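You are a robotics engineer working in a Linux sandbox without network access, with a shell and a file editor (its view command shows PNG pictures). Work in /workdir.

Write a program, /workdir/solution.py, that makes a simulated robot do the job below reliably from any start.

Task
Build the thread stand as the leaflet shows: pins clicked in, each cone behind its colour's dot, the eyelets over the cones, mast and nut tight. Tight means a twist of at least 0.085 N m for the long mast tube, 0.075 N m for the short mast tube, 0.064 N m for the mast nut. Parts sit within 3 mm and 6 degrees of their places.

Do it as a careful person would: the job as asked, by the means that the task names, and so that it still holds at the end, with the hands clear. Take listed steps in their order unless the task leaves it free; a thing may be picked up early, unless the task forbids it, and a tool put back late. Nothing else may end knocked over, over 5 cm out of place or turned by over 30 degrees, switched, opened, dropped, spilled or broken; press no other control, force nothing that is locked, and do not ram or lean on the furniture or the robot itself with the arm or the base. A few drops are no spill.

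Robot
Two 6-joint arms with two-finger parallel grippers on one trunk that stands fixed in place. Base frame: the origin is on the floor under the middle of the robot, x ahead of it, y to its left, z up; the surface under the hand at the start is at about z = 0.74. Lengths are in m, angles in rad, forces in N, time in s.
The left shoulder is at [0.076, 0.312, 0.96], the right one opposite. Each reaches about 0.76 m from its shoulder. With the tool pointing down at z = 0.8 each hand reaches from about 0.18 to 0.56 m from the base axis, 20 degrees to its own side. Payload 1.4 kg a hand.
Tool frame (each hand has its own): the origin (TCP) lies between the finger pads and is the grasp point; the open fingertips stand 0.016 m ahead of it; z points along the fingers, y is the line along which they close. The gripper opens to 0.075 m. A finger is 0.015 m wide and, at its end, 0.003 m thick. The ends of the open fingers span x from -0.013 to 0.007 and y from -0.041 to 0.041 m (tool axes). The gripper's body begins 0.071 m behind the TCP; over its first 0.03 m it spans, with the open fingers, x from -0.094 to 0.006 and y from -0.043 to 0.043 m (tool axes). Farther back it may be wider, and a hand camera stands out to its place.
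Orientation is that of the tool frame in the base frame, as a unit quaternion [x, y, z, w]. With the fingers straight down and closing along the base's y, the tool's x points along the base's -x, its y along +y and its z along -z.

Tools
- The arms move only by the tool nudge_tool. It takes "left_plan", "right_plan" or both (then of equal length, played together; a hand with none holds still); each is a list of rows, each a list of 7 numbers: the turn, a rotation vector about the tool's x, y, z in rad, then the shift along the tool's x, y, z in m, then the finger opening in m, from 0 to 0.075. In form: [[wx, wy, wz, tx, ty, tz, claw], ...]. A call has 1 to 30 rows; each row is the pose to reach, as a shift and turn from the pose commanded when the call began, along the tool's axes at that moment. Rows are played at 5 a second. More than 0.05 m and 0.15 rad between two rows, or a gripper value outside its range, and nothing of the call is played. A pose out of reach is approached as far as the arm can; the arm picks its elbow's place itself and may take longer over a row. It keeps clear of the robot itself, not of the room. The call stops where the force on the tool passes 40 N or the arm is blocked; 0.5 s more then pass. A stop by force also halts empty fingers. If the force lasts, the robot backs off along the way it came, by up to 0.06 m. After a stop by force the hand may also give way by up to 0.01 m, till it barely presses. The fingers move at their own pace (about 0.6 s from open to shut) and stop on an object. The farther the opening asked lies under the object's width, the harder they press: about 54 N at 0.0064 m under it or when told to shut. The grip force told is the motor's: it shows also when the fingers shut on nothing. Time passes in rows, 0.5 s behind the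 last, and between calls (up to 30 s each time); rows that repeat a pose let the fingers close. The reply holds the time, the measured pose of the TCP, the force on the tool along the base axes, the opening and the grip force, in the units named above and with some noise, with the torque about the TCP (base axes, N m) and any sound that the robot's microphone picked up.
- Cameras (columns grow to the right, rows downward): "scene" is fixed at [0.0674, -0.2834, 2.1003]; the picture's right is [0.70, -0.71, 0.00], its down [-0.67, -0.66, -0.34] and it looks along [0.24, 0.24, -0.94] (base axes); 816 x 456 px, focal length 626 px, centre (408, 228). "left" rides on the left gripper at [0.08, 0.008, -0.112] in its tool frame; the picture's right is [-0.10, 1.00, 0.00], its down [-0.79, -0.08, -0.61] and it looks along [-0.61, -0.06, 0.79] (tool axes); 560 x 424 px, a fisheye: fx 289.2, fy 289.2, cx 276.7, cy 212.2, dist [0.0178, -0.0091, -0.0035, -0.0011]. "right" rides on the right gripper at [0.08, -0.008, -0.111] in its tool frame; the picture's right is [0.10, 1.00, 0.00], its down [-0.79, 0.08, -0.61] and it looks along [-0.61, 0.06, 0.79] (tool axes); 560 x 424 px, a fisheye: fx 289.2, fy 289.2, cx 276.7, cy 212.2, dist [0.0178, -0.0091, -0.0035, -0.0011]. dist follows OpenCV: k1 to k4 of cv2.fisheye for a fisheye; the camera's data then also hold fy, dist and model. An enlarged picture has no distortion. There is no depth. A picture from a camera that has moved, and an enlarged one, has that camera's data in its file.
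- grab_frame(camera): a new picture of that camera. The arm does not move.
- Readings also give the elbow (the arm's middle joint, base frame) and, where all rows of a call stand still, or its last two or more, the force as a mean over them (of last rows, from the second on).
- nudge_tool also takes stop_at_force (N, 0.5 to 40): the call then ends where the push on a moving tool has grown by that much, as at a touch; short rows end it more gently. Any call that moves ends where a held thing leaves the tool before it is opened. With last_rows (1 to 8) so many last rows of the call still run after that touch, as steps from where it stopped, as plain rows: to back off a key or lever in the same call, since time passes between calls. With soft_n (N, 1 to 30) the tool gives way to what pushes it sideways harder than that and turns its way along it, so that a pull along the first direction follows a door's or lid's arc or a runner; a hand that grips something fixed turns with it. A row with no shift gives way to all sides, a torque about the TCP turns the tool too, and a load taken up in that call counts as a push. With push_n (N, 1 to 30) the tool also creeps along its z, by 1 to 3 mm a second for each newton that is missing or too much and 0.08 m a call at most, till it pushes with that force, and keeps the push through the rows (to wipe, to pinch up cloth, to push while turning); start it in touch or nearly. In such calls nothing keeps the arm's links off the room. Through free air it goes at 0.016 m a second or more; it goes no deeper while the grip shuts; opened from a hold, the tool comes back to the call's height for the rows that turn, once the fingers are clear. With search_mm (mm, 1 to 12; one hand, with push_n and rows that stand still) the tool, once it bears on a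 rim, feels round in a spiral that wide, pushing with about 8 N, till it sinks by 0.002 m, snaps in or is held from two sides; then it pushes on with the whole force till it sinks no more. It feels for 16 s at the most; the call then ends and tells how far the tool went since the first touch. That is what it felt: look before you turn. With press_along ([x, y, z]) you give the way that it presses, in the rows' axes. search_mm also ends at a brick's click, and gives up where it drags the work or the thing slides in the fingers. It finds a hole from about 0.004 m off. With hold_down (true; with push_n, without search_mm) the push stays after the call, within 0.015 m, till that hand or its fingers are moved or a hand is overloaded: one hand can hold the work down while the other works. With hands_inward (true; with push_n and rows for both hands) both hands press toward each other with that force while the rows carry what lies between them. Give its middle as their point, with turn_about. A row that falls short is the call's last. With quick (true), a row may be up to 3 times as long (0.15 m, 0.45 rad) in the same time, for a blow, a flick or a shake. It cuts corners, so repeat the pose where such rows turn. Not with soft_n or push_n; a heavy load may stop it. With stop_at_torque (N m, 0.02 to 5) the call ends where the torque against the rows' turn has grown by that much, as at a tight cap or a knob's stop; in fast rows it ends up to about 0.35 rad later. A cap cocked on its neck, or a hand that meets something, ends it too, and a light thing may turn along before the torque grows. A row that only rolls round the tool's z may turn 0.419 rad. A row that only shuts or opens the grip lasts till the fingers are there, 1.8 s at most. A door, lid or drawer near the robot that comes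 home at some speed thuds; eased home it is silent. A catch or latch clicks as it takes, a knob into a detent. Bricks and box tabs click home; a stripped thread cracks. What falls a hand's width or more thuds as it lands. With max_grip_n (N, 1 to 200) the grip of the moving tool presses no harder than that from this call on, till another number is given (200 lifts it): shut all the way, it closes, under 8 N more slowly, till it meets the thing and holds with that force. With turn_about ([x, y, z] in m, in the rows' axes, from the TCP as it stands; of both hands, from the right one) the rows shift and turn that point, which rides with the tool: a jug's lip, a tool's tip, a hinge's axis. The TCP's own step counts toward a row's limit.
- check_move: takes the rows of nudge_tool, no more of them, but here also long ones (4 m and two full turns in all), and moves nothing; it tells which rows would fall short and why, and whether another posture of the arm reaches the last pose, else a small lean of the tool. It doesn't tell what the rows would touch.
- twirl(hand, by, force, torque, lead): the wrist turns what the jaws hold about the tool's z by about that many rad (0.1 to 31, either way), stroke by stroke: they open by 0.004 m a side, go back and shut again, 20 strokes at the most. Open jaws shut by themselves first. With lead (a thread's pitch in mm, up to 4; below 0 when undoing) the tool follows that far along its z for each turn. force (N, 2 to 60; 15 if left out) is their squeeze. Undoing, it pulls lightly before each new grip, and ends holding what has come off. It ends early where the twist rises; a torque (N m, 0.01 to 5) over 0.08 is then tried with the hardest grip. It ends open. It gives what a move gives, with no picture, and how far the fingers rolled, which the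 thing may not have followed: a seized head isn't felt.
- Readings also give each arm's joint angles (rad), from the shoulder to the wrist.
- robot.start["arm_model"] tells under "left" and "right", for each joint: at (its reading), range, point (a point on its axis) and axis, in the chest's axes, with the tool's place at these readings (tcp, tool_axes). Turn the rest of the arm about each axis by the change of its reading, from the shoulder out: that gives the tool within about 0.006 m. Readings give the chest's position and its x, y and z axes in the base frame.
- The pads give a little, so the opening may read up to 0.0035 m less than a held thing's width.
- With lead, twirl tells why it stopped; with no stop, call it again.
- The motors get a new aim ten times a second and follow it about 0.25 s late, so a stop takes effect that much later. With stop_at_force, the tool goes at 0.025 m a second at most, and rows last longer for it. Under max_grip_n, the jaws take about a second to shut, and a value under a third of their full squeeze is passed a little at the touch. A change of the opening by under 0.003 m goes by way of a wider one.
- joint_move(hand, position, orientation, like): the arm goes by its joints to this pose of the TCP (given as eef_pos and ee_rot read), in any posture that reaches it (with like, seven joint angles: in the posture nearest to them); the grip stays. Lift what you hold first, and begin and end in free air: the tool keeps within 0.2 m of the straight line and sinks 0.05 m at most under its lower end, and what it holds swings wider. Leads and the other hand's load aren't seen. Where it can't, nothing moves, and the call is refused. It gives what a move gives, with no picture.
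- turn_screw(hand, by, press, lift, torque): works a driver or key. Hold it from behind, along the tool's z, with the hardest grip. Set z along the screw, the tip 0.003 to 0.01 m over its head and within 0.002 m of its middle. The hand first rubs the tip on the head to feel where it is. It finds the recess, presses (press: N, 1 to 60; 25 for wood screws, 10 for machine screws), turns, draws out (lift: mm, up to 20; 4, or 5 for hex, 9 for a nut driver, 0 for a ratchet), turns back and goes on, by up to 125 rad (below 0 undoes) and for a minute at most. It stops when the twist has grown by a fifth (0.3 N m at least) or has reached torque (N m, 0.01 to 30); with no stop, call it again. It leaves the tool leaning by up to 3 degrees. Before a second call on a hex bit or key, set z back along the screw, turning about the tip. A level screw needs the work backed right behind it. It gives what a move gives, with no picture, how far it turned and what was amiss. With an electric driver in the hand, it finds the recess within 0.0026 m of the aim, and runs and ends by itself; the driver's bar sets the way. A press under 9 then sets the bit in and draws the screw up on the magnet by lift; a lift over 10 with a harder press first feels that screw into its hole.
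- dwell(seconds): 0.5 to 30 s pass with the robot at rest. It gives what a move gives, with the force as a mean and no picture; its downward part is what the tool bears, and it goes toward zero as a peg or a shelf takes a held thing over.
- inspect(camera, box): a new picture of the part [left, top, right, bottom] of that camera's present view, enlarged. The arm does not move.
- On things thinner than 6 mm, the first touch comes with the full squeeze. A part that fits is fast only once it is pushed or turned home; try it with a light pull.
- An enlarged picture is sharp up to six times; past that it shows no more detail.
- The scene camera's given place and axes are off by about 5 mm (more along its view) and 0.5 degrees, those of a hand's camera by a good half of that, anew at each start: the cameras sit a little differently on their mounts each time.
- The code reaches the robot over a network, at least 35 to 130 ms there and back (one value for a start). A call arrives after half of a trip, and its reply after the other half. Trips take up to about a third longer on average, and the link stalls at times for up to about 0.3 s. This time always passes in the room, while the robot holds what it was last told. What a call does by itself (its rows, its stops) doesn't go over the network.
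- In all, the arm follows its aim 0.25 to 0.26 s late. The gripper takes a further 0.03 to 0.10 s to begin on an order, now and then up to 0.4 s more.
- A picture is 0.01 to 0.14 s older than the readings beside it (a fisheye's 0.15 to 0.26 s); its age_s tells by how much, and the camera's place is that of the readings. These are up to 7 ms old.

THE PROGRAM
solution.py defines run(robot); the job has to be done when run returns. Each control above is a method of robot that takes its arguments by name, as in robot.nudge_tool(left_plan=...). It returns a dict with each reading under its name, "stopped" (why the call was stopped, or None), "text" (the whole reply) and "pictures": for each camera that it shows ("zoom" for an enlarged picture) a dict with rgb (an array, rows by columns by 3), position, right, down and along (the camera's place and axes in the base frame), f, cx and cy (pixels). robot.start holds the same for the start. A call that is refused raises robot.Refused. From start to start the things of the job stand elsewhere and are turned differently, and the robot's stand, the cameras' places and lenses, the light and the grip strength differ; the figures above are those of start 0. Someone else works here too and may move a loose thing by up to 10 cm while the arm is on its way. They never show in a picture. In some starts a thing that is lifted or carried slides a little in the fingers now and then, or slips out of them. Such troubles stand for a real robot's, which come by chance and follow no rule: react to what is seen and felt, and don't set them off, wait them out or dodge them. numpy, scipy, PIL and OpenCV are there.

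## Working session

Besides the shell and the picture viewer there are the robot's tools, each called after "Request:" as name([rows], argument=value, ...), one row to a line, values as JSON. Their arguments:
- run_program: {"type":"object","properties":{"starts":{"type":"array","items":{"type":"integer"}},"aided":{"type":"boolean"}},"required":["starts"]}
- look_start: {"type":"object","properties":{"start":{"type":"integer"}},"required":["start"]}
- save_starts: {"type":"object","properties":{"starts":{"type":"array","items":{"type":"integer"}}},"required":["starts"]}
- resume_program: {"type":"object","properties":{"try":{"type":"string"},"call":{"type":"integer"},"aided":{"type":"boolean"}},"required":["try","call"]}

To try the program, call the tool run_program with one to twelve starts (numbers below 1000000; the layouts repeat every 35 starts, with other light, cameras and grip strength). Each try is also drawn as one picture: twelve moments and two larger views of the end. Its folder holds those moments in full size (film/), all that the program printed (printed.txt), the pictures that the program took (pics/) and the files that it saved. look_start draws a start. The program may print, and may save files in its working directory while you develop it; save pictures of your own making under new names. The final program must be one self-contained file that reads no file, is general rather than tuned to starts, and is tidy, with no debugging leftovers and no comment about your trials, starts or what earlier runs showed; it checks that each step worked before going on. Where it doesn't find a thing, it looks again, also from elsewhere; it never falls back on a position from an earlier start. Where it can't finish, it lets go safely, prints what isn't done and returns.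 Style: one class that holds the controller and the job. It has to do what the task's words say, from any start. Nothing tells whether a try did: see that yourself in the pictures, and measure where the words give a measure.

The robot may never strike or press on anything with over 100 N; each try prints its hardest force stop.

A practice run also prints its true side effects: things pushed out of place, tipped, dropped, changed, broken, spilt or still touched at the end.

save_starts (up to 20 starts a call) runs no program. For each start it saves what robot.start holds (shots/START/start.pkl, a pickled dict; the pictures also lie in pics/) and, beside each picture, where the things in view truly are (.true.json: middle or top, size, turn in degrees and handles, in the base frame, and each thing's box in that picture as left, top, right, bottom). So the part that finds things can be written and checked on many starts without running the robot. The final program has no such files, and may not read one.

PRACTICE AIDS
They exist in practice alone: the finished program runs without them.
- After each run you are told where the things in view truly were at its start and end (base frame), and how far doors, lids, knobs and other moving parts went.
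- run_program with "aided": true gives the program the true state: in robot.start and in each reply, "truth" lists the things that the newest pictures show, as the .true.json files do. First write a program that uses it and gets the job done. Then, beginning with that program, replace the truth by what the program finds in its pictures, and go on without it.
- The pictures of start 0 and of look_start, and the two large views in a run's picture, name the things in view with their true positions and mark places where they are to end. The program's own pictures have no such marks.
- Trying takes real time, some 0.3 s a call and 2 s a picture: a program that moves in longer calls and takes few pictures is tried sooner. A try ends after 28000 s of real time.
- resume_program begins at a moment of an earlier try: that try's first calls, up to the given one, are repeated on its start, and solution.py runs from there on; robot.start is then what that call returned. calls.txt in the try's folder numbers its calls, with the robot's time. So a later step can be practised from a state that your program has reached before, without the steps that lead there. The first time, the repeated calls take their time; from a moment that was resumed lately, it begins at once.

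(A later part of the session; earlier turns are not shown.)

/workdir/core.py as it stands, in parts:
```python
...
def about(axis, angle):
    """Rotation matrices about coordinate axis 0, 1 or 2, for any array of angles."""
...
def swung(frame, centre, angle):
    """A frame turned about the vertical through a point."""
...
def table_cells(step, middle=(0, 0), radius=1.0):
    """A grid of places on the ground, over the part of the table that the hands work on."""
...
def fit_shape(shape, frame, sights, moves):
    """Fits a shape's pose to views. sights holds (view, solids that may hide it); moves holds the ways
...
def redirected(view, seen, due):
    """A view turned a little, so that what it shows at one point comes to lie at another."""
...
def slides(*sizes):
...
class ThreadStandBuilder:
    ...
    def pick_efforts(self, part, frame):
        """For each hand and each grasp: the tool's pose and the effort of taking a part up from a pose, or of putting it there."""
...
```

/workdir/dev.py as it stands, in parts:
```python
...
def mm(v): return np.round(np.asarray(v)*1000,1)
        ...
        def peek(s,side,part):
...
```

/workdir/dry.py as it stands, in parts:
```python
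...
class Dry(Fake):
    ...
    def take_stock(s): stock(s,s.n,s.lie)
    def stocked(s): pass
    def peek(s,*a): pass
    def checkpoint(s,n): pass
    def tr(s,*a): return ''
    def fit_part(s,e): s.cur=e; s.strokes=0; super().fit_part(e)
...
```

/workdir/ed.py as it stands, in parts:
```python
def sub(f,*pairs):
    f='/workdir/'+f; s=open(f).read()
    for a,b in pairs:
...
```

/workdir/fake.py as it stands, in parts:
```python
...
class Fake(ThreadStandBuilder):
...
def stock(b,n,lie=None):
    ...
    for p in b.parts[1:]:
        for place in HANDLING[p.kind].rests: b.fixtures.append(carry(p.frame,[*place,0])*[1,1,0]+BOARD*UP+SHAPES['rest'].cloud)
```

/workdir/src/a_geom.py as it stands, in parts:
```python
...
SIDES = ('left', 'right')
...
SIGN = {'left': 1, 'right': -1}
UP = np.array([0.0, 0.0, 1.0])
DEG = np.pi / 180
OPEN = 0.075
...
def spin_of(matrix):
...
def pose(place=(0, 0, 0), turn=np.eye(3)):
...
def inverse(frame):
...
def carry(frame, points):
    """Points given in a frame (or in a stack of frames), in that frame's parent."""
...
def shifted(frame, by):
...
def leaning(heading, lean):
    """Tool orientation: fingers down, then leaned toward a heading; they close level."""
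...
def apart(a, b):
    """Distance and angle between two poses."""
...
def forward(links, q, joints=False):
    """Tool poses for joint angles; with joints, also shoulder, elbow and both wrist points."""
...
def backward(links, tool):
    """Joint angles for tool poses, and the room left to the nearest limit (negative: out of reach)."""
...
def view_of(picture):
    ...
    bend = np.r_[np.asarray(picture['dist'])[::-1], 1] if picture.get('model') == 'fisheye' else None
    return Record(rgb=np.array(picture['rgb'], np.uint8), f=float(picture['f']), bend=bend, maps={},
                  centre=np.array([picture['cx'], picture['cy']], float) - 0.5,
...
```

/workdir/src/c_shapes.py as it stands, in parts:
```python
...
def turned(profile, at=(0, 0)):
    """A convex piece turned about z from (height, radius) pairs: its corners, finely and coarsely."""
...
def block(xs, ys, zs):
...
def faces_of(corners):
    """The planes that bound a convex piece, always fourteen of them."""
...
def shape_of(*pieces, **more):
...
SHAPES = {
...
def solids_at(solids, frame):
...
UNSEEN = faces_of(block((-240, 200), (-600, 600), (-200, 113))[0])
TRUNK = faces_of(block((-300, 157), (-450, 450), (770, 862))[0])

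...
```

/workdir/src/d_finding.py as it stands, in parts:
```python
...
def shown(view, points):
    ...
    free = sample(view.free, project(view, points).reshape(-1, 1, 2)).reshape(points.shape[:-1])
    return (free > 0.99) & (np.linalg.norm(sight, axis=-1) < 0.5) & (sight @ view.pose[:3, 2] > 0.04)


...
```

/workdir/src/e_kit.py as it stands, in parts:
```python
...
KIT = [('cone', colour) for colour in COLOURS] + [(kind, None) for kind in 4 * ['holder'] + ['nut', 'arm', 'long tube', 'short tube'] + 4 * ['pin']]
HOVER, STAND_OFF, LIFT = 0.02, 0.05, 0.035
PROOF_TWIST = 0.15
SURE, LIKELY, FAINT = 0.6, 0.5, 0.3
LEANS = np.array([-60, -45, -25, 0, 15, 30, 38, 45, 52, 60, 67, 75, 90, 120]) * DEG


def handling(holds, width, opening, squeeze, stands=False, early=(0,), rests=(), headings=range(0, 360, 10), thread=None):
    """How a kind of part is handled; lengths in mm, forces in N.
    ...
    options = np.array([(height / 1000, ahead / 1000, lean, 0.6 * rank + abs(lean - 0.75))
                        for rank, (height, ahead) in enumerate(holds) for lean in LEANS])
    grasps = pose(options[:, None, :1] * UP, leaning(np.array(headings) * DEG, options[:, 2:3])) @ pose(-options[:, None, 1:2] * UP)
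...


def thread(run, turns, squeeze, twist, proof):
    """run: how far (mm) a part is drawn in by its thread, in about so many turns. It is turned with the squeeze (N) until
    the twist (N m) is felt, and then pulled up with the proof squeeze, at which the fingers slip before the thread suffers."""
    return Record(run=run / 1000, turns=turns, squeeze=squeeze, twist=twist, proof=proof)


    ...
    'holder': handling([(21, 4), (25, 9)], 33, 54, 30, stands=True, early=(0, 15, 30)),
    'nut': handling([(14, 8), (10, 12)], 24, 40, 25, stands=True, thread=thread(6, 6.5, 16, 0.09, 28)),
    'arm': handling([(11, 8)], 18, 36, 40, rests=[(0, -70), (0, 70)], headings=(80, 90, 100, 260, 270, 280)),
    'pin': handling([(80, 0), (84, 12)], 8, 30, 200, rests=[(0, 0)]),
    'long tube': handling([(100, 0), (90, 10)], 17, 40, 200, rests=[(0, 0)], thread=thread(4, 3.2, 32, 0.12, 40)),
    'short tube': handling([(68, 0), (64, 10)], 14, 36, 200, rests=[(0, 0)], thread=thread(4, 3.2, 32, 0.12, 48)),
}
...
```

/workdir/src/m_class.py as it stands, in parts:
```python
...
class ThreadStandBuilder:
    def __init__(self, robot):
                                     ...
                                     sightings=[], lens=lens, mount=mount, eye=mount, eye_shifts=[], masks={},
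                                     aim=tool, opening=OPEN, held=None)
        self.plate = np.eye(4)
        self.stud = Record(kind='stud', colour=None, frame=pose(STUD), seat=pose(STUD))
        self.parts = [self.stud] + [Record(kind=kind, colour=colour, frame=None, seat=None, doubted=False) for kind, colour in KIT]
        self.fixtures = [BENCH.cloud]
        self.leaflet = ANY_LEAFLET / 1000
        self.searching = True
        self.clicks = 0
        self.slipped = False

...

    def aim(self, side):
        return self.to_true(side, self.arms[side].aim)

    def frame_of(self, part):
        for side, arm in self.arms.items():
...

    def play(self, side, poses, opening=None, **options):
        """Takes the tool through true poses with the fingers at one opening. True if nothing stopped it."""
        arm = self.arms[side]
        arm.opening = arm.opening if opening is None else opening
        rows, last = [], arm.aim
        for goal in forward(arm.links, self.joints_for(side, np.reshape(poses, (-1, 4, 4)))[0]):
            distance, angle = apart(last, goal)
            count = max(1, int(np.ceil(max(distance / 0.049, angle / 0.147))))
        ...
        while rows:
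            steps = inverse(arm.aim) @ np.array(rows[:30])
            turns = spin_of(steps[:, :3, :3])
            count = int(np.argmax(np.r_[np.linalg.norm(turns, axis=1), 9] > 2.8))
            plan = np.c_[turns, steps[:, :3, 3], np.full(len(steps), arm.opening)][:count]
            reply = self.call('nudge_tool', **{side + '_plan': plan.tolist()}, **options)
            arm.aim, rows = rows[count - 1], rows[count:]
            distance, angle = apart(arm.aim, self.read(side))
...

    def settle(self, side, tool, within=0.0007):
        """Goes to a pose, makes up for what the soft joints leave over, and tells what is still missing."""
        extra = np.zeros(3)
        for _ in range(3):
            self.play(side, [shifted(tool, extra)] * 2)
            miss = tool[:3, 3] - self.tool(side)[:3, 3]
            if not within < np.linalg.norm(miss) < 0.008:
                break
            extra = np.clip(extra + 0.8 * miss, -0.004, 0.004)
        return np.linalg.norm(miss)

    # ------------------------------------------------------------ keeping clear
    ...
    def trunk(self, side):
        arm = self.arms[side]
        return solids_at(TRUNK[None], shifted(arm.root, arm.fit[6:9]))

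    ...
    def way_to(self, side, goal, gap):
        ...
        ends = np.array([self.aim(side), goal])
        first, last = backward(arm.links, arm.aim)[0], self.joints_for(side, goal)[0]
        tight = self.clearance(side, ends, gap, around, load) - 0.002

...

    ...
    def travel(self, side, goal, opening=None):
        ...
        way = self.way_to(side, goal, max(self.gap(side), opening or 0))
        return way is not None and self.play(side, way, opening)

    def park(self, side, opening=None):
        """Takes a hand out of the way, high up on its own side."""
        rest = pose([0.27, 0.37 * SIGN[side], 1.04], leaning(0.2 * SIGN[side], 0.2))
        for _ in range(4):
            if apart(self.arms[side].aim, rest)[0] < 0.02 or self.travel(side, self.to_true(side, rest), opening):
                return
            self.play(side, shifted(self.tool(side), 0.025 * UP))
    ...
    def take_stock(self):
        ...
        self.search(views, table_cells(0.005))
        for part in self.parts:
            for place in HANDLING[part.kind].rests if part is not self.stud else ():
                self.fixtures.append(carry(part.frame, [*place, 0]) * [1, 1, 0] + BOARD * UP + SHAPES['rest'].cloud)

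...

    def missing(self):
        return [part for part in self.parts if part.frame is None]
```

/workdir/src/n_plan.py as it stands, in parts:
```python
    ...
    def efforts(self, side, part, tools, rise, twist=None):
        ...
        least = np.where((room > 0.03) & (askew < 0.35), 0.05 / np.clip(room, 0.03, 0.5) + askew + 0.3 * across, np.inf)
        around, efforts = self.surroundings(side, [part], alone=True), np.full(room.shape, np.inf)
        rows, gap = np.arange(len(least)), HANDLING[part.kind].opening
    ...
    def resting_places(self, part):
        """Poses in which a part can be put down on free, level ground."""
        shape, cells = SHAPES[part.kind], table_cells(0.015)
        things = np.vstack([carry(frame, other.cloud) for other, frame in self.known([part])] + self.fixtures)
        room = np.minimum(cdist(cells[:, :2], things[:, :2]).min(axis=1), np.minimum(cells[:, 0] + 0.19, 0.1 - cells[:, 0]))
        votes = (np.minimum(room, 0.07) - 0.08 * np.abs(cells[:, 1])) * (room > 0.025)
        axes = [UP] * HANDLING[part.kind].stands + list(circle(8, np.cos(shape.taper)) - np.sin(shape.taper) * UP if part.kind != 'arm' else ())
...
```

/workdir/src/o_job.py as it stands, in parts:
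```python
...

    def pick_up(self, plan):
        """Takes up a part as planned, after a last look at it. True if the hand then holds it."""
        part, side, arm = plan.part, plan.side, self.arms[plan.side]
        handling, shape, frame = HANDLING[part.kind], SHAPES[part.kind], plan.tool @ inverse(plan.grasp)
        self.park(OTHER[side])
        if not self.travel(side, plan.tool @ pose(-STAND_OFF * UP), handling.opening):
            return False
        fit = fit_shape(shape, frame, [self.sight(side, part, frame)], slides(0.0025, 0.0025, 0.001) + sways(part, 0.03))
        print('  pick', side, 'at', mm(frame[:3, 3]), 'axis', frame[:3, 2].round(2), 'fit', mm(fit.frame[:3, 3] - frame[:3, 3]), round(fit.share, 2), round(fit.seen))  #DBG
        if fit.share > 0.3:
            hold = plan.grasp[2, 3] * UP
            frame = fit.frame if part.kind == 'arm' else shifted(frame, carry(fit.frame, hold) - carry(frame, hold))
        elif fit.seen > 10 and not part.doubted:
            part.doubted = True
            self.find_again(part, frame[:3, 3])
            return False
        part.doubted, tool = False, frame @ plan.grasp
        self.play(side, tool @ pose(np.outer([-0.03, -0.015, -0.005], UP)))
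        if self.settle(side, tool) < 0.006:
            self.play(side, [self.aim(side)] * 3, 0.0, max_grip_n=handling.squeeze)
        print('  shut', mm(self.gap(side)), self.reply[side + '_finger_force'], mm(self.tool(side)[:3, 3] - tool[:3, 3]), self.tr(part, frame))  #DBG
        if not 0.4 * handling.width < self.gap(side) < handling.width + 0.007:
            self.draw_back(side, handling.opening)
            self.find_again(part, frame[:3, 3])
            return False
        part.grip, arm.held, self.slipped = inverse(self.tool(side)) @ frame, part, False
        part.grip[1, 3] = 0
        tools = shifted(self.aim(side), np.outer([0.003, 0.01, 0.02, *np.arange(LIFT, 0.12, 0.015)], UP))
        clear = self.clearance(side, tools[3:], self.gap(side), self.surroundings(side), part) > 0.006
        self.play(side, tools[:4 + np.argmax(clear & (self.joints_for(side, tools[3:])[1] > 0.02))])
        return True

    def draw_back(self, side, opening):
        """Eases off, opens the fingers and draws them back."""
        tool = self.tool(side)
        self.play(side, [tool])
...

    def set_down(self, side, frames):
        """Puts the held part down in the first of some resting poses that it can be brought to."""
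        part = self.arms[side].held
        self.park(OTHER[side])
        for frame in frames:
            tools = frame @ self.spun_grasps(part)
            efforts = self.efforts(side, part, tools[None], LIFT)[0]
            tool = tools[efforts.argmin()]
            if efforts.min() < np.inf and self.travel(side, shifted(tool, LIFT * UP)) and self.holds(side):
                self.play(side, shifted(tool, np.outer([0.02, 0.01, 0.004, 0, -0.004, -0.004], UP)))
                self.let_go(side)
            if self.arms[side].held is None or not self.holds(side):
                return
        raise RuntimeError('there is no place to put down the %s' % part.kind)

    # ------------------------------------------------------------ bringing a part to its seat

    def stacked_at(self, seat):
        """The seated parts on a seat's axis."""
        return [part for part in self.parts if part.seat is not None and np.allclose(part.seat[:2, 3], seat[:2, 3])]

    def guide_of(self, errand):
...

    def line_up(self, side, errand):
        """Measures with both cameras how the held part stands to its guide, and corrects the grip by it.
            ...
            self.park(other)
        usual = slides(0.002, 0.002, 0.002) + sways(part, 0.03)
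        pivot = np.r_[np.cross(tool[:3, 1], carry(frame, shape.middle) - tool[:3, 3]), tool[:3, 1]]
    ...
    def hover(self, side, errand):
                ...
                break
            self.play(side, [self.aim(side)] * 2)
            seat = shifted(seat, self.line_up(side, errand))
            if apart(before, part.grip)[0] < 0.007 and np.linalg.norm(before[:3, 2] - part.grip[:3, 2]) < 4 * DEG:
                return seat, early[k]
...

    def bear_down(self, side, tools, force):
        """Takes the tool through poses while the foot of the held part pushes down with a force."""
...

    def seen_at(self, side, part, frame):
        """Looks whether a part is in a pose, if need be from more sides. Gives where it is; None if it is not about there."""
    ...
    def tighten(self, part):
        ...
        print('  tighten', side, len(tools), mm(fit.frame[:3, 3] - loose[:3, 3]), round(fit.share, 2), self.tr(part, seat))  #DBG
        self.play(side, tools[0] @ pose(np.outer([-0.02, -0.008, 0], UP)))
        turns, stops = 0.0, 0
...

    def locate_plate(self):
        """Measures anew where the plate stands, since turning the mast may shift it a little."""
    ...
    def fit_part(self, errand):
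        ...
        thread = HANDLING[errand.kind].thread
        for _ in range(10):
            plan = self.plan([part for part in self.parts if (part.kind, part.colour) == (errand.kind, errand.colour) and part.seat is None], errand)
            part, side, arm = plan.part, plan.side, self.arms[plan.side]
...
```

```bash
cd /workdir; cat ed.py; cp -r src /tmp/src_025; cat > /tmp/e1.py <<'E'
import sys; sys.path.insert(0,'/workdir')
from ed import sub
sub('src/c_shapes.py',
("TRUNK = faces_of(block((-300, 157), (-450, 450), (770, 862))[0])",
 "TRUNK = shape_of(block((-300, 157), (-450, 450), (770, 862)), *(turned([(862, 42), (1000, 42)], (60, y)) for y in (-300, 300))).solids"))
sub('src/d_finding.py',
("(np.linalg.norm(sight, axis=-1) < 0.5)","(np.linalg.norm(sight, axis=-1) < view.reach)"))
sub('src/a_geom.py',("bend=bend, maps={},","bend=bend, maps={}, reach=0.5,"))
sub('src/e_kit.py',
("PROOF_TWIST = 0.15\n","PECKS = np.vstack([np.zeros(3), circle(6, 0.0018), circle(12, 0.0035)])\n"),
("headings=range(0, 360, 10), thread=None):","headings=range(0, 360, 10), leans=LEANS, thread=None):"),
("LEANS = np.array([-60, -45, -25, 0, 15, 30, 38, 45, 52, 60, 67, 75, 90, 120]) * DEG","LEANS = (-60, -45, -25, 0, 15, 30, 38, 45, 52, 60, 67, 75, 90, 120)"),
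("for lean in LEANS])","for lean in np.array(leans) * DEG])"),
('''def thread(run, turns, squeeze, twist, proof):
    """run: how far (mm) a part is drawn in by its thread, in about so many turns. It is turned with the squeeze (N) until
    the twist (N m) is felt, and then pulled up with the proof squeeze, at which the fingers slip before the thread suffers."""
    return Record(run=run / 1000, turns=turns, squeeze=squeeze, twist=twist, proof=proof)''',
'''def thread(run, turns, squeezes, twists):
    """run: how far (mm) a part is drawn in by its thread, in about so many turns. It is turned with the first squeeze (N) until
    the first twist (N m) is felt, and pulled up with the second. The mast is made tighter than the nut, lest the nut turn it."""
    return Record(run=run / 1000, turns=turns, squeezes=squeezes, twists=twists)'''),
("thread(6, 6.5, 16, 0.09, 28)","thread(6, 6.3, (16, 24), (0.09, 0.12))"),
("headings=(80, 90, 100, 260, 270, 280)),","headings=(77, 83, 90, 97, 103, 257, 263, 270, 277, 283),\n                    leans=(0, 15, 30, 38, 45, 49, 52, 54)),"),
("thread(4, 3.2, 32, 0.12, 40)","thread(4, 3, (32, 200), (0.12, 0.25))"),
("thread(4, 3.2, 32, 0.12, 48)","thread(4, 3, (32, 200), (0.12, 0.23))"))
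sub('src/m_class.py',
("aim=tool, opening=OPEN, held=None)","aim=tool, trim=np.zeros(3), opening=OPEN, held=None)"),
("frame=None, seat=None, doubted=False)","frame=None, seat=None, doubted=None)"),
("        self.searching = True\n        self.clicks = 0","        self.barred = []\n        self.searching = True\n        self.clicks = 0"),
('''    def aim(self, side):
        return self.to_true(side, self.arms[side].aim)
''','''    def aim(self, side):
        """Where a hand's present command is meant to bring it."""
        return shifted(self.to_true(side, self.arms[side].aim), -self.arms[side].trim)
'''),
('''    def play(self, side, poses, opening=None, **options):
        """Takes the tool through true poses with the fingers at one opening. True if nothing stopped it."""
        arm = self.arms[side]
        arm.opening = arm.opening if opening is None else opening
        rows, last = [], arm.aim
        for goal in forward(arm.links, self.joints_for(side, np.reshape(poses, (-1, 4, 4)))[0]):
''','''    def commands(self, side, poses):
        """The poses to ask for, so that the tool comes to these true ones."""
        arm = self.arms[side]
        return forward(arm.links, self.joints_for(side, shifted(np.reshape(poses, (-1, 4, 4)), arm.trim))[0])

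    def rows(self, side, commands, opening):
        steps = inverse(self.arms[side].aim) @ np.array(commands)
        return np.c_[spin_of(steps[:, :3, :3]), steps[:, :3, 3], np.full(len(steps), opening)]

    def play(self, side, poses, opening=None, **options):
        """Takes the tool through true poses with the fingers at one opening. True if nothing stopped it."""
        arm = self.arms[side]
        arm.opening = arm.opening if opening is None else opening
        rows, last = [], arm.aim
        for goal in self.commands(side, poses):
'''),
('''            steps = inverse(arm.aim) @ np.array(rows[:30])
            turns = spin_of(steps[:, :3, :3])
            count = int(np.argmax(np.r_[np.linalg.norm(turns, axis=1), 9] > 2.8))
            plan = np.c_[turns, steps[:, :3, 3], np.full(len(steps), arm.opening)][:count]
            reply = self.call('nudge_tool', **{side + '_plan': plan.tolist()}, **options)
''','''            plan = self.rows(side, rows[:30], arm.opening)
            count = int(np.argmax(np.r_[np.linalg.norm(plan[:, :3], axis=1), 9] > 2.8))
            reply = self.call('nudge_tool', **{side + '_plan': plan[:count].tolist()}, **options)
'''),
('''    def settle(self, side, tool, within=0.0007):
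        """Goes to a pose, makes up for what the soft joints leave over, and tells what is still missing."""
        extra = np.zeros(3)
        for _ in range(3):
            self.play(side, [shifted(tool, extra)] * 2)
            miss = tool[:3, 3] - self.tool(side)[:3, 3]
            if not within < np.linalg.norm(miss) < 0.008:
                break
            extra = np.clip(extra + 0.8 * miss, -0.004, 0.004)
        return np.linalg.norm(miss)
''','''    def make_up(self, side, tool, gains):
        """Trims the coming commands by a share of what the soft joints have left over, at the fingers or at the foot of what they hold."""
        arm = self.arms[side]
        point = arm.held.grip[:3, 3] if arm.held else np.zeros(3)
        miss = carry(tool, point) - carry(self.tool(side), point)
        arm.trim = np.clip(arm.trim + gains * miss.clip(-0.008, 0.008), -0.015, 0.015)
        return np.linalg.norm(miss)

    def steer(self, side, tool, gains=0.7):
        """Goes to a pose near by and comes to rest there. Gives how far off it is."""
        self.play(side, [tool] * 2)
        return self.make_up(side, tool, gains)

    def close_in(self, side, tool, stand_off):
        """Brings the open fingers along their length to a pose. True if nothing was in their way."""
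        for step, back in enumerate((*np.arange(stand_off - 0.008, 0.002, -0.009), 0, 0, 0)):
            miss = self.steer(side, tool @ pose(-back * UP))
            if (step > 1 and miss > 0.007) or (back == 0 and miss < 0.001):
                break
        return back == 0 and miss < 0.006
'''),
("return solids_at(TRUNK[None], shifted(arm.root, arm.fit[6:9]))","return solids_at(TRUNK, shifted(arm.root, arm.fit[6:9]))"),
("        first, last = backward(arm.links, arm.aim)[0], self.joints_for(side, goal)[0]\n","        first, last = self.joints_for(side, ends)[0]\n"),
('''        return way is not None and self.play(side, way, opening)
''','''        arrived = way is not None and self.play(side, way, opening)
        if arrived:
            self.make_up(side, goal, 0.4)
        return arrived
'''),
('''        rest = pose([0.27, 0.37 * SIGN[side], 1.04], leaning(0.2 * SIGN[side], 0.2))
        for _ in range(4):
            if apart(self.arms[side].aim, rest)[0] < 0.02 or self.travel(side, self.to_true(side, rest), opening):
''','''        rest = self.to_true(side, pose([0.27, 0.37 * SIGN[side], 1.04], leaning(0.2 * SIGN[side], 0.2)))
        for _ in range(4):
            if apart(self.aim(side), rest)[0] < 0.02 or self.travel(side, rest, opening):
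'''),
('''    def missing(self):
''','''    def keep_watch(self):
        """Looks whether the parts that stand about loose are still where they were, and finds those that are not."""
        for side in SIDES:
            self.park(side, OPEN)
        loose = [part for part in self.parts if part.seat is None and part.kind in ('cone', 'holder')]
        views = [Record(**{**vars(self.take(side)), 'reach': 0.7}) for side in SIDES if loose]
        for part in loose:
            shape, middle = SHAPES[part.kind], carry(part.frame, SHAPES[part.kind].middle)
            others = [carry(frame, piece) for other, frame in self.known([part]) for piece in other.pieces]
            clear = [view for view in (without(view, others, middle) for view in views) if shown(view, carry(part.frame, shape.hull)).mean() > 0.5]
            score = functools.partial(silhouette_scores, shape, part.colour or 'dark', views=3 * clear)
            print('   watch', part.kind, part.colour, len(clear), round(improve(shape, score, middle, part.frame[:3, 2], 0.004, 0).score, 2), self.tr(part, part.frame))  #DBG
            if clear and improve(shape, score, middle, part.frame[:3, 2], 0.004, 0).score < FAINT and self.look_closer(part, part.frame).share < FAINT:
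                self.find_again(part, middle)
                return

    def missing(self):
'''))
E
python /tmp/e1.py; grep -n "settle\|PROOF_TWIST\|thread\.\|doubted" src/*.py | cut -c1-160
```

```text
def sub(f,*pairs):
    f='/workdir/'+f; s=open(f).read()
    for a,b in pairs:
        assert s.count(a)==1,(f,a,s.count(a)); s=s.replace(a,b)
    open(f,'w').write(s)
src/m_class.py:80:        self.parts = [self.stud] + [Record(kind=kind, colour=colour, frame=None, seat=None, doubted=None) for kind, colour in KIT]
src/o_job.py:23:        elif fit.seen > 10 and not part.doubted:
src/o_job.py:24:            part.doubted = True
src/o_job.py:27:        part.doubted, tool = False, frame @ plan.grasp
src/o_job.py:29:        if self.settle(side, tool) < 0.006:
src/o_job.py:208:            if self.lower(side, errand, seat, thread.run if thread else early):
src/o_job.py:246:        loose = shifted(seat, thread.run * UP)
src/o_job.py:259:        while stops < (2 if turns > 0.6 * thread.turns else 4):
src/o_job.py:260:            firm = stops or turns > thread.turns + 0.5
src/o_job.py:261:            self.play(side, [tools[0]] * 2, 0.0, max_grip_n=thread.proof if firm else thread.squeeze)
src/o_job.py:262:            if turns > 1.6 * thread.turns + 1 or abs(self.gap(side) - handling.width) > 0.005:
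src/o_job.py:265:            self.play(side, tools[1:], stop_at_torque=PROOF_TWIST if stops else thread.twist)
src/o_job.py:314:            due = shifted(self.frame_of(part), (thread.run if thread else 0) * UP)
```

```bash
cd /workdir; cat > /tmp/e2.py <<'E'
import sys; sys.path.insert(0,'/workdir')
from ed import sub
sub('src/m_class.py',
("                self.find_again(part, middle)\n                return\n","                self.find_again(part, middle)\n"),
("        self.barred = []\n",""),
("trim=np.zeros(3), opening=OPEN, held=None)","trim=np.zeros(3), opening=OPEN, held=None, barred=[])"),
('''        self.play(side, [tool] * 2)
        return self.make_up(side, tool, gains)
''','''        return self.make_up(side, tool, gains) if self.play(side, [tool] * 2) else np.inf
'''),
('''        for step, back in enumerate((*np.arange(stand_off - 0.008, 0.002, -0.009), 0, 0, 0)):
            miss = self.steer(side, tool @ pose(-back * UP))
            if (step > 1 and miss > 0.007) or (back == 0 and miss < 0.001):
                break
        return back == 0 and miss < 0.006
''','''        trim = self.arms[side].trim
        for step, back in enumerate((*np.arange(stand_off - 0.008, 0.002, -0.009), 0, 0, 0)):
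            miss = self.steer(side, tool @ pose(-back * UP))
            if miss > (0.007 if step > 1 else 0.02):
                self.arms[side].trim = trim
                return False
            if back == 0 and miss < 0.001:
                break
        return True
'''))
sub('src/n_plan.py',
('''        around, efforts = self.surroundings''','''        for barred in self.arms[side].barred:
            least[np.abs((tools - barred) * [1, 1, 1, 12]).max(axis=(-2, -1)) < 0.2] = np.inf
        around, efforts = self.surroundings'''))
s=open('/workdir/src/o_job.py').read()
def rep(a,b,new):
    global s
    i=s.index(a); j=s.index(b,i); s=s[:i]+new+s[j:]
rep('    def pick_up(self, plan):','    def draw_back(','''    def pick_up(self, plan):
        """Takes up a part as planned, after a last look at it. True if the hand then holds it."""
        part, side, arm = plan.part, plan.side, self.arms[plan.side]
        handling, shape, frame = HANDLING[part.kind], SHAPES[part.kind], plan.tool @ inverse(plan.grasp)
        self.park(OTHER[side])
        if not self.travel(side, plan.tool @ pose(-STAND_OFF * UP), handling.opening):
            arm.barred.append(plan.tool)
            return False
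        fit = fit_shape(shape, frame, [self.sight(side, part, frame)], slides(0.0025, 0.0025, 0.001) + sways(part, 0.03))
        print('  pick', side, 'at', mm(frame[:3, 3]), 'axis', frame[:3, 2].round(2), 'fit', mm(fit.frame[:3, 3] - frame[:3, 3]), round(fit.share, 2), round(fit.seen))  #DBG
        confirmed = part.doubted is not None and np.abs((frame - part.doubted)[:3, 2:] * [1, 30]).max() < 0.18
        if fit.share > 0.3:
            hold = plan.grasp[2, 3] * UP
            frame = fit.frame if part.kind == 'arm' else shifted(frame, carry(fit.frame, hold) - carry(frame, hold))
        elif fit.seen > 10 and not confirmed:
            part.doubted = frame
            self.find_again(part, frame[:3, 3])
            return False
        part.doubted, tool = None, frame @ plan.grasp
        if self.close_in(side, tool, STAND_OFF):
            self.play(side, [self.aim(side)] * 3, 0.0, max_grip_n=handling.squeeze)
        print('  shut', mm(self.gap(side)), self.reply[side + '_finger_force'], mm(self.tool(side)[:3, 3] - tool[:3, 3]), 'trim', mm(arm.trim), self.tr(part, frame))  #DBG
        if not 0.4 * handling.width < self.gap(side) < handling.width + 0.007:
            arm.barred.append(plan.tool)
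            self.draw_back(side, handling.opening)
            self.find_again(part, frame[:3, 3])
            return False
        part.frame, part.grip, arm.held, self.slipped = frame, inverse(self.tool(side)) @ frame, part, False
        part.grip[1, 3] = 0
        tools = shifted(self.aim(side), np.outer([0.003, 0.01, 0.02, *np.arange(LIFT, 0.12, 0.015)], UP))
        clear = self.clearance(side, tools[3:], self.gap(side), self.surroundings(side), part) > 0.006
        self.play(side, tools[:4 + np.argmax(clear & (self.joints_for(side, tools[3:])[1] > 0.02))])
        return True

''')
rep('    def set_down(self, side, frames):','    # ------------------------------------------------------------ bringing','''    def set_down(self, side, frames):
        """Puts the held part down in the first of some resting poses that it can be brought to."""
        part = self.arms[side].held
        self.park(OTHER[side])
        for frame in frames:
            tools = frame @ self.spun_grasps(part)
            efforts = self.efforts(side, part, tools[None], LIFT)[0]
            tool = tools[efforts.argmin()]
            if efforts.min() < np.inf and self.travel(side, shifted(tool, LIFT * UP)) and self.holds(side):
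                depth = REST_DEPTH if frame is part.frame and HANDLING[part.kind].rests.size else 0
                self.come_down(side, tool @ part.grip, depth, (0.025, 0.016, 0.01, 0.006))
                spot = self.enter(side, tool @ part.grip, depth, PECKS) if depth else tool @ part.grip
                if spot is not None:
                    for height in (0.003, 0, -0.003):
                        self.feed(side, spot, height, 0)
                    self.let_go(side)
            if self.arms[side].held is None or not self.holds(side):
                return
        raise RuntimeError('there is no place to put down the %s' % part.kind)

''')
rep('    def line_up(self, side, errand):','        usual = slides','''    def look_down(self, side, errand):
        """A sight of the held part together with the mouth of its guide, and that mouth's place."""
        part, guide = self.arms[side].held or self.arms[OTHER[side]].held, self.guide_of(errand)
        mouth = carry(self.plate, errand.seat[:3, 3] + errand.depth * UP)
        top = mouth if guide is None else carry(self.frame_of(guide), SHAPES[guide.kind].height * UP)
        more = [top - 0.03 * UP] if guide else [*(top + circle(4, 0.012)), top - [0.045, 0, 0]]
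        return self.sight(side, part, self.frame_of(part), more), top

    def line_up(self, side, errand):
        """Measures with both cameras how the held part stands to its guide, and corrects the grip by it.
        Gives how far off its model this arm finds the guide."""
        part, other = self.arms[side].held, OTHER[side]
        shape, frame, tool = SHAPES[part.kind], self.frame_of(part), self.tool(side)
        sight, top = self.look_down(side, errand)
        sights, (due, offset) = [sight], self.find_guide(sight[0], errand)
        if offset is not None and self.look_at([other], np.array([top, frame[:3, 3]]), [part, *self.stacked_at(errand.seat)], [sight[0].pose[:3, 3]], (15, 25, 35, 50)):
            view, screens = self.look_down(other, errand)[0]
            seen = self.find_guide(view, errand)[1]
            if seen is not None:
                sights.append((redirected(view, due + seen, due + offset), screens))
            self.park(other)
''')
rep('            self.play(side, [self.aim(side)] * 2)\n            seat = shifted(seat, self.line_up','            if apart(before','''            self.come_down(side, seat, errand.depth, (HOVER, HOVER - 0.002, HOVER - 0.004))
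            seat = shifted(seat, self.line_up(side, errand))
''')
rep('    def bear_down(self','    def seen_at(','''    def feed(self, side, seat, height, gains):
        """Brings the held part to a height over a pose, and gives the height that it has got to."""
        arm = self.arms[side]
        self.steer(side, shifted(seat, height * UP) @ inverse(arm.held.grip), np.array(gains))
        print('   feed', mm(height), mm(self.frame_of(arm.held)[:3, 3] - seat[:3, 3]), (self.frame_of(arm.held)[:2, 2] / DEG).round(1), self.reply[side + '_force'], mm(arm.trim))  #DBG
        return (self.frame_of(arm.held) - seat)[2, 3]

    def come_down(self, side, seat, depth, heights):
        """Lowers the held part through free air, ever more nearly over the mouth of its seat."""
        for height in heights:
            self.feed(side, seat, depth + height, (0.6, 0.6, 0.5))

    def enter(self, side, seat, depth, pecks):
        """Sets the held part down on one spot after another until it sinks into the mouth of its seat.
        Gives the seat as shifted to that spot, or None."""
        arm = self.arms[side]
        for spot in shifted(seat, pecks):
            for height in (0.005, 0.003):
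                self.feed(side, spot, depth + height, (0.6, 0.6, 0))
            in_air = arm.trim
            for height in (0.001, -0.001, -0.003, -0.005):
                reached = self.feed(side, spot, depth + height, (0.5, 0.5, 0) if height > -0.002 else 0)
            if not self.holds(side):
                break
            if reached < depth - 0.0022:
                return spot
            print('   PECK')  #DBG
            self.peek(side, arm.held)  #DBG
            arm.trim = in_air
            self.feed(side, spot, depth + 0.008, 0)
        return None

    def bear_down(self, side, tools, force):
        """Takes the tool through poses while the foot of the held part pushes down with a force."""
        arm = self.arms[side]
        angles = [pushing(arm, q, arm.held.grip[:3, 3], force) for q in self.joints_for(side, np.array(tools))[0]]
        self.play(side, true_frames(arm, np.array(angles), arm.fit)[0])

    def wiggle(self, side, tool, radius):
        """Takes the held part round a circle and twists it to and fro, as far as there is room, to free it where it binds."""
        part, phase = self.arms[side].held, np.arange(12) * np.pi / 5.5
        foot, around = (tool @ part.grip)[:3, 3], self.surroundings(side)
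        for twist in np.array([0] if HANDLING[part.kind].thread else [3] if part.kind == 'arm' else [12, 8, 4]) * DEG:
            ends = swung(self.tool(side), foot, np.array([0, -twist, twist]))
            clear = self.clearance(side, ends, self.gap(side), around)
            if clear.min() > min(0.005, clear[0] - 0.001) and self.joints_for(side, ends)[1].min() > 0.01:
                break
        print('   WIGGLE')  #DBG
        self.bear_down(side, [tool, *shifted(swung(tool, foot, twist * np.sin(2 * phase)), radius * about(2, phase)[:, :, 0]), tool], 2)

    def slide_home(self, side, seat, depth, end):
        """Lowers the held part along its guide to a height over its seat. True if it got there."""
        arm, trim = self.arms[side], self.arms[side].trim
        for height in (*np.arange(depth - 0.012, end, -0.008), end - 0.002):
            for radius in (0.002, 0.003, 0.004, None):
                reached = self.feed(side, seat, height, (0.2, 0.2, 0))
                if reached < max(height + 0.004, end + 0.002):
                    break
                arm.trim = trim
                if radius is None or not self.holds(side):
                    return False
                self.wiggle(side, shifted(seat, (reached - 0.001) * UP) @ inverse(arm.held.grip), radius)
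        arm.trim = trim
        return self.holds(side)

    def press_home(self, side, seat, depth):
        """Presses the held pin into its hole, harder and harder. True if it clicked."""
        part, clicks, height, force = self.arms[side].held, self.clicks, depth - 0.005, 2
        while force < 13 and height > -0.006 and self.clicks == clicks:
            self.bear_down(side, [shifted(seat, height * UP) @ inverse(part.grip)] * 2, force)
            reached = (self.frame_of(part) - seat)[2, 3]
            print('   press', mm(height), force, mm(self.frame_of(part)[:3, 3] - seat[:3, 3]), (self.frame_of(part)[:2, 2] / DEG).round(1), self.reply[side + '_force'])  #DBG
            height, force = min(height, reached - 0.001), force + (1 if reached < height else 2.5)
        self.feed(side, seat, height, 0)
        return self.clicks > clicks

    def lower(self, side, errand, seat, end, pecks):
        """Brings the held part from over its guide down to a height over its seat. True if it got there."""
        self.come_down(side, seat, errand.depth, (0.013, 0.01, 0.007))
        if errand.guide is None:
            due, offset = self.find_guide(self.look_down(side, errand)[0][0], errand)
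            print('   second look', None if offset is None else mm(due + offset - seat[:3, 3])[:2])  #DBG
            seat = seat if offset is None else shifted(seat, (due + offset - seat[:3, 3]) * [1, 1, 0])
        seat = self.enter(side, seat, errand.depth, pecks)
        if seat is None:
            return False
        return self.press_home(side, seat, errand.depth) if errand.kind == 'pin' else self.slide_home(side, seat, errand.depth, end)

    def mount(self, side, errand):
        """Puts the held part on its seat and lets go. Where it will not go on, it stays in the hand."""
        part = self.arms[side].held
        thread = HANDLING[part.kind].thread
        for count in (7, 7, 19, 19):
            seat, early = self.hover(side, errand)
            if seat is None:
                return
            if self.lower(side, errand, seat, thread.run if thread else early, PECKS[:count]):
                if thread:
                    self.play(side, swung(self.aim(side), seat[:3, 3], -np.arange(1, 7) * 0.13), stop_at_torque=0.2)
                self.let_go(side)
                part.seat = errand.seat
                return
            if not self.holds(side):
                return
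            rise = (seat - self.frame_of(part))[2, 3] + errand.depth + HOVER
            self.play(side, shifted(self.tool(side), np.outer(np.linspace(0, rise, 6), UP)))

''')
rep('        self.play(side, tools[0] @ pose(np.outer([-0.02','    def locate_plate','''        turns, stops, steady = 0.0, 0, self.close_in(side, tools[0], 0.035)
        while steady and stops < (2 if turns > 0.6 * thread.turns else 4):
            self.play(side, [tools[0]] * 2, 0.0, max_grip_n=thread.squeezes[stops > 0 or int(turns > thread.turns + 0.5)])
            steady = turns < 1.6 * thread.turns + 1 and abs(self.gap(side) - handling.width) < 0.005
            if steady:
                self.play(side, tools[1:], stop_at_torque=thread.twists[stops > 0])
                stops = stops + 1 if 'torque' in str(self.reply['stopped']) else 0
                reached = apart(tools, np.broadcast_to(self.aim(side), tools.shape))[1].argmin()
                turns += apart(tools[0], tools[reached])[1] / (2 * np.pi)
                print('   stroke', reached, round(turns, 2), stops, mm(self.gap(side)), self.reply[side + '_wrist_torque'][2], self.reply[side + '_force'], mm(self.tool(side)[:3, 3] - tools[reached][:3, 3]), mm(self.arms[side].trim))  #DBG
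                self.play(side, [self.aim(side)] * 2 + list(tools[reached::-1]), handling.opening)
                self.make_up(side, tools[0], 0.4)
        self.draw_back(side, handling.opening)
        if not steady or turns > 0.8 * thread.turns:
            return steady
        frame = self.seen_at(side, part, seat)
        return frame is not None and not self.amiss(part, frame, seat)

''')
s=s.replace('''        for _ in range(10):
            plan = self.plan(''','''        for _ in range(16):
            self.keep_watch()
            plan = self.plan(''')
open('/workdir/src/o_job.py','w').write(s)
sub('src/e_kit.py',("HOVER, STAND_OFF, LIFT = 0.02, 0.05, 0.035","HOVER, STAND_OFF, LIFT, REST_DEPTH = 0.02, 0.05, 0.035, 0.014"))
sub('src/n_plan.py',('''        shape, cells = SHAPES[part.kind], table_cells(0.015)
''','''        shape, cells = SHAPES[part.kind], table_cells(0.015)
        if HANDLING[part.kind].rests.size and self.arms['left'].held is part or self.arms['right'].held is part:
            yield part.frame
'''))
E
python /tmp/e2.py; sed -n 40,62p src/n_plan.py
```

```text
        (tools, efforts), handling = picks, HANDLING[part.kind]
        total = efforts + (then if part.kind == 'arm' else then.min(axis=-1, keepdims=True)) + handling.costs
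        hand, *k = np.unravel_index(total.argmin(), total.shape)
        return Record(part=part, side=SIDES[hand], tool=tools[tuple(k)], grasp=handling.grasps[tuple(k)], effort=total.min(), stage=None)

    def resting_places(self, part):
        """Poses in which a part can be put down on free, level ground."""
        shape, cells = SHAPES[part.kind], table_cells(0.015)
        if HANDLING[part.kind].rests.size and self.arms['left'].held is part or self.arms['right'].held is part:
            yield part.frame
        things = np.vstack([carry(frame, other.cloud) for other, frame in self.known([part])] + self.fixtures)
        room = np.minimum(cdist(cells[:, :2], things[:, :2]).min(axis=1), np.minimum(cells[:, 0] + 0.19, 0.1 - cells[:, 0]))
        votes = (np.minimum(room, 0.07) - 0.08 * np.abs(cells[:, 1])) * (room > 0.025)
        axes = [UP] * HANDLING[part.kind].stands + list(circle(8, np.cos(shape.taper)) - np.sin(shape.taper) * UP if part.kind != 'arm' else ())
        for axis, k in itertools.product(axes, peaks(cells, votes, 0.07, 0, 7)):
            frame = resting(shape, cells[k], axis)
            if cdist(carry(frame, shape.cloud)[:, :2], things[:, :2]).min() > 0.012:
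                yield frame

    def plan(self, parts, errand):
        """Which of some like parts to take and how; where no grasp serves for both ends, also where to put it down between."""
        handling = HANDLING[parts[0].kind]
        seating = np.array([self.seat_efforts(side, parts[0], errand, handling.grasps)[0] for side in SIDES])
```

```bash
cd /workdir; cat > /tmp/e3.py <<'E'
import sys; sys.path.insert(0,'/workdir')
from ed import sub
sub('src/n_plan.py',('''        if HANDLING[part.kind].rests.size and self.arms['left'].held is part or self.arms['right'].held is part:
            yield part.frame
''','''        if part.home is not None:
            yield part.home
'''),
('"""Poses in which a part can be put down on free, level ground."""','"""Poses in which a part can be put down: in its own rest, or on free, level ground."""'))
sub('src/m_class.py',("seat=None, doubted=None)","seat=None, home=None, doubted=None)"),
('''        for part in self.parts:
            for place in HANDLING[part.kind].rests if part is not self.stud else ():
''','''        for part in self.parts[1:]:
            for place in HANDLING[part.kind].rests:
                part.home = part.frame
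'''))
sub('src/o_job.py',("depth = REST_DEPTH if frame is part.frame and HANDLING[part.kind].rests.size else 0","depth = REST_DEPTH * (frame is part.home)"))
sub('fake.py',("for place in HANDLING[p.kind].rests: b.fix","for place in HANDLING[p.kind].rests: p.home=p.frame; b.fix"))
sub('dry.py',("    def stocked(s): pass\n","    def stocked(s): pass\n    def keep_watch(s):\n        for k in SIDES: s.park(k,OPEN)\n"))
E
python /tmp/e3.py; ./build.sh; (python dry.py 1 20 10 22 > /tmp/d1.txt 2>&1 &  python dry.py 17:90 7:172 6:0 4 > /tmp/d2.txt 2>&1; wait); cat /tmp/d1.txt /tmp/d2.txt
```

```text
1 cpu 41 t 1170 calls 726 pics 73 [] []
20 cpu 40 t 1152 calls 728 pics 73 [] []
10 cpu 44 t 1214 calls 726 pics 73 [] []
22 cpu 42 t 638 calls 390 pics 42 [] ['Stopped: no grip reaches the holder and its seat. Not done: holder, bl']
17:90 cpu 38 t 1203 calls 726 pics 72 ['nolook:nut1'] []
7:172 cpu 40 t 643 calls 390 pics 42 [] ['Stopped: no grip reaches the holder and its seat. Not done: holder, bl']
6:0 cpu 40 t 1200 calls 723 pics 72 ['nolook:nut1'] []
4 cpu 46 t 1218 calls 729 pics 73 [] []
```

```bash
cd /workdir; cat > /tmp/h1.py <<'E'
import sys; sys.path.insert(0,'/workdir')
from fake import *
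for a in sys.argv[1:]:
    n,lie=(a.split(':')+[0])[:2]; n=int(n); b=Fake(n); stock(b,n,float(lie)*DEG)
    for s in SIDES: b.park(s)
    H=HANDLING['holder']
    for p in b.parts:
        if p.kind=='holder':
            tools,e=b.pick_efforts(p,p.frame); best=e.min(axis=-1)
            if p.frame[2,2]<0.99 or best.min()>2 or carry(p.frame,SHAPES['holder'].middle)[0]+b.O[0]<0.23:
                print(n,'base',mm(carry(p.frame,SHAPES['holder'].middle)+b.O),'plate',mm(carry(p.frame,SHAPES['holder'].middle)),p.frame[:3,2].round(2))
                for k,s in enumerate(SIDES): print('   ',s,{(LEANS[i%len(LEANS)],i//len(LEANS)):round(float(v),1) for i,v in enumerate(best[k]) if v<np.inf})
E
python /tmp/h1.py 4 5 6:0 7:172 8 10 11 13 16 17:90 21 22 23 28 30 31 32
```

```text
4 base [227. 220. 768.] plate [-178.  250.   -1.] [0. 0. 1.]
    left {(-25, 0): 1.0, (0, 0): 0.8, (15, 0): 1.0, (30, 0): 1.0, (38, 0): 1.0, (45, 0): 1.1, (-25, 1): 0.7, (0, 1): 0.6, (15, 1): 0.8, (30, 1): 0.8, (38, 1): 0.8, (45, 1): 1.0}
    right {(-25, 0): 2.1, (30, 0): 1.5, (38, 0): 1.4, (45, 0): 1.4, (52, 0): 1.6, (-25, 1): 1.5, (30, 1): 1.3, (38, 1): 1.2, (45, 1): 1.2, (52, 1): 1.4}
4 base [204.  17. 764.] plate [-201.   47.   -5.] [-0.52  0.    0.86]
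    left {(-45, 0): 1.3, (-25, 0): 1.8, (-60, 1): 3.1, (-45, 1): 0.9, (-25, 1): 0.9}
    right {(-45, 0): 1.4, (-25, 0): 1.9, (-45, 1): 1.0, (-25, 1): 1.1}
5 base [197.  64. 762.] plate [-208.   44.   -7.] [-0.34  0.    0.94]
    left {(-25, 0): 1.0, (-45, 1): 1.2, (-25, 1): 0.8}
    right {(-25, 0): 1.2, (-45, 1): 1.6, (-25, 1): 0.9}
5 base [228. 294. 768.] plate [-177.  274.   -1.] [0. 0. 1.]
    left {(-45, 0): 1.8, (-25, 0): 0.9, (0, 0): 0.9, (15, 0): 1.0, (30, 0): 1.4, (-45, 1): 0.8, (-25, 1): 0.7, (0, 1): 0.6, (15, 1): 0.8, (30, 1): 1.3}
    right {(38, 0): 1.5, (45, 0): 1.4, (52, 0): 1.4, (38, 1): 1.3, (45, 1): 1.2, (52, 1): 1.2}
5 base [400. 360. 762.] plate [ -5. 340.  -7.] [0.   0.33 0.95]
    left {(-45, 0): 2.8, (0, 0): 0.9, (15, 0): 0.7, (30, 0): 1.1, (38, 0): 1.2, (45, 0): 1.1, (52, 0): 1.0, (60, 0): 1.0, (67, 0): 1.6, (-45, 1): 2.3, (-25, 1): 1.3, (0, 1): 0.6, (15, 1): 0.7, (30, 1): 0.7, (38, 1): 1.0, (45, 1): 0.9, (52, 1): 0.8, (60, 1): 0.8, (67, 1): 1.0}
    right {}
6 base [328. 359. 762.] plate [-127.  339.   -7.] [0.   0.33 0.95]
    left {(-45, 0): 1.6, (-25, 0): 0.8, (0, 0): 1.0, (15, 0): 0.8, (30, 0): 0.6, (38, 0): 0.7, (45, 0): 0.7, (52, 0): 0.7, (60, 0): 1.4, (67, 0): 2.9, (-45, 1): 1.1, (-25, 1): 0.6, (0, 1): 0.6, (15, 1): 0.7, (30, 1): 0.6, (38, 1): 0.5, (45, 1): 0.5, (52, 1): 0.6, (60, 1): 1.2, (67, 1): 2.4}
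    right {}
6 base [229.  90. 757.] plate [-226.   70.  -12.] [ 0.99  0.   -0.12]
    left {(90, 0): 1.5, (75, 1): 2.0, (90, 1): 1.0}
    right {(90, 0): 1.7, (75, 1): 2.5, (90, 1): 1.3}
7 base [176. 321. 757.] plate [-229.  301.  -12.] [-0.98  0.14 -0.12]
    left {}
    right {}
8 base [210. 292. 764.] plate [-195.  322.   -5.] [-0.54  0.    0.84]
    left {(-60, 0): 1.3, (-45, 0): 1.3, (-60, 1): 0.8, (-45, 1): 0.9}
    right {}
8 base [217. 163. 768.] plate [-188.  193.   -1.] [0. 0. 1.]
    left {(-25, 0): 0.9, (0, 0): 0.8, (15, 0): 1.5, (30, 0): 1.6, (38, 0): 1.6, (45, 0): 1.6, (-25, 1): 0.7, (0, 1): 0.6, (15, 1): 1.5, (30, 1): 1.6, (38, 1): 1.6, (45, 1): 1.5, (52, 1): 2.2}
    right {(-25, 0): 1.5, (0, 0): 1.8, (15, 0): 2.0, (30, 0): 1.9, (38, 0): 1.6, (45, 0): 1.6, (52, 0): 1.8, (-25, 1): 1.3, (0, 1): 1.3, (15, 1): 2.0, (30, 1): 1.7, (38, 1): 1.3, (45, 1): 1.3, (52, 1): 1.5}
10 base [196. 288. 757.] plate [-209.  218.  -12.] [0. 0. 1.]
    left {(-25, 0): 1.7, (-25, 1): 0.8, (0, 1): 1.4}
    right {}
10 base [525. 408. 762.] plate [120. 338.  -7.] [0.   0.33 0.95]
    left {(-45, 0): 1.3, (-25, 0): 1.1, (0, 0): 1.1, (15, 0): 0.8, (30, 0): 0.7, (38, 0): 0.7, (45, 0): 0.7, (52, 0): 0.7, (60, 0): 1.2, (67, 0): 2.2, (-45, 1): 1.1, (-25, 1): 0.9, (0, 1): 0.9, (15, 1): 0.8, (30, 1): 0.6, (38, 1): 0.6, (45, 1): 0.5, (52, 1): 0.5, (60, 1): 0.9, (67, 1): 2.2}
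    right {}
11 base [196. 285. 762.] plate [-209.  315.   -7.] [-0.33  0.    0.95]
    left {(-45, 0): 1.4, (-25, 0): 0.9, (-45, 1): 1.4, (-25, 1): 0.9}
    right {(-45, 1): 2.4}
13 base [196. 111. 762.] plate [-209.   91.   -7.] [-0.33  0.    0.95]
    left {(-25, 0): 0.9, (-45, 1): 1.2, (-25, 1): 0.7}
    right {(-25, 0): 1.2, (-45, 1): 1.6, (-25, 1): 1.0}
13 base [289. 351. 764.] plate [-116.  331.   -5.] [0.   0.52 0.86]
    left {(-60, 0): 1.2, (-45, 0): 1.1, (-25, 0): 1.2, (0, 0): 1.0, (15, 0): 1.2, (30, 0): 1.1, (38, 0): 1.1, (45, 0): 1.0, (52, 0): 0.9, (60, 0): 0.8, (67, 0): 0.8, (75, 0): 1.0, (-60, 1): 0.7, (-45, 1): 0.7, (-25, 1): 0.7, (0, 1): 0.6, (15, 1): 0.6, (30, 1): 0.7, (38, 1): 0.8, (45, 1): 0.8, (52, 1): 0.7, (60, 1): 0.7, (67, 1): 0.7, (75, 1): 0.9}
    right {}
16 base [194.  47. 762.] plate [-211.   27.   -7.] [-0.31  0.    0.95]
    left {(-25, 0): 0.9, (-45, 1): 1.7, (-25, 1): 0.7}
    right {(-25, 0): 1.0, (-45, 1): 1.6, (-25, 1): 0.8}
16 base [196. 116. 762.] plate [-209.   96.   -7.] [-0.33  0.    0.95]
    left {(-25, 0): 0.9, (-45, 1): 1.1, (-25, 1): 0.7}
    right {(-25, 0): 1.3, (-45, 1): 1.6, (-25, 1): 1.1}
17 base [371. 368. 757.] plate [-84. 348. -12.] [ 0.    0.99 -0.12]
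    left {(60, 0): 2.4, (67, 0): 1.5, (75, 0): 1.5, (90, 0): 1.3, (120, 0): 1.5, (60, 1): 1.3, (67, 1): 0.9, (75, 1): 0.9, (90, 1): 0.8, (120, 1): 0.9}
    right {}
21 base [203.   2. 764.] plate [-202.  -18.   -5.] [-0.47  0.    0.88]
    left {(-45, 0): 1.3, (-25, 0): 1.4, (-45, 1): 1.0, (-25, 1): 1.0}
    right {(-45, 0): 1.3, (-25, 0): 1.4, (-45, 1): 0.9, (-25, 1): 0.9}
21 base [267. 360. 762.] plate [-138.  340.   -7.] [0.   0.33 0.95]
    left {(-25, 0): 0.8, (0, 0): 1.0, (15, 0): 0.7, (30, 0): 0.8, (38, 0): 0.8, (45, 0): 0.8, (52, 0): 0.8, (60, 0): 1.0, (-45, 1): 2.5, (-25, 1): 0.7, (0, 1): 0.6, (15, 1): 0.7, (30, 1): 0.7, (38, 1): 0.7, (45, 1): 0.7, (52, 1): 0.7, (60, 1): 0.8, (67, 1): 2.0}
    right {}
22 base [184. 301. 764.] plate [-171.  331.   -5.] [0.   0.5  0.87]
    left {}
    right {}
22 base [406. 308. 762.] plate [ 51. 338.  -7.] [0.   0.34 0.94]
    left {(0, 0): 0.9, (15, 0): 0.8, (30, 0): 0.9, (38, 0): 1.3, (45, 0): 1.6, (52, 0): 1.7, (60, 0): 1.5, (-25, 1): 1.5, (0, 1): 0.6, (15, 1): 0.7, (30, 1): 0.6, (38, 1): 1.0, (45, 1): 1.0, (52, 1): 1.1, (60, 1): 1.2, (67, 1): 1.8}
    right {}
28 base [409. 312. 762.] plate [  4. 342.  -7.] [0.   0.31 0.95]
    left {(-25, 0): 1.9, (0, 0): 0.8, (15, 0): 0.6, (30, 0): 1.1, (38, 0): 1.1, (45, 0): 0.9, (52, 0): 0.9, (60, 0): 0.9, (67, 0): 2.2, (-25, 1): 1.0, (0, 1): 0.5, (15, 1): 0.6, (30, 1): 0.8, (38, 1): 0.9, (45, 1): 0.8, (52, 1): 0.8, (60, 1): 0.8, (67, 1): 1.3}
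    right {}
28 base [263. 302. 764.] plate [-142.  332.   -5.] [0.   0.47 0.88]
    left {(-60, 0): 1.2, (-45, 0): 1.1, (-25, 0): 1.2, (0, 0): 1.0, (15, 0): 1.2, (30, 0): 1.2, (38, 0): 1.0, (45, 0): 0.9, (52, 0): 0.9, (60, 0): 1.2, (67, 0): 1.5, (-60, 1): 0.9, (-45, 1): 0.7, (-25, 1): 0.7, (0, 1): 0.6, (15, 1): 0.6, (30, 1): 0.8, (38, 1): 0.8, (45, 1): 0.8, (52, 1): 0.8, (60, 1): 1.0, (67, 1): 1.3}
    right {(67, 0): 1.7, (75, 0): 1.4, (67, 1): 1.6, (75, 1): 1.3}
31 base [195. 205. 762.] plate [-210.  135.   -7.] [-0.33  0.    0.95]
    left {(-25, 0): 0.9, (-25, 1): 0.7}
    right {(-25, 0): 1.8, (-25, 1): 1.3, (67, 1): 2.1}
```

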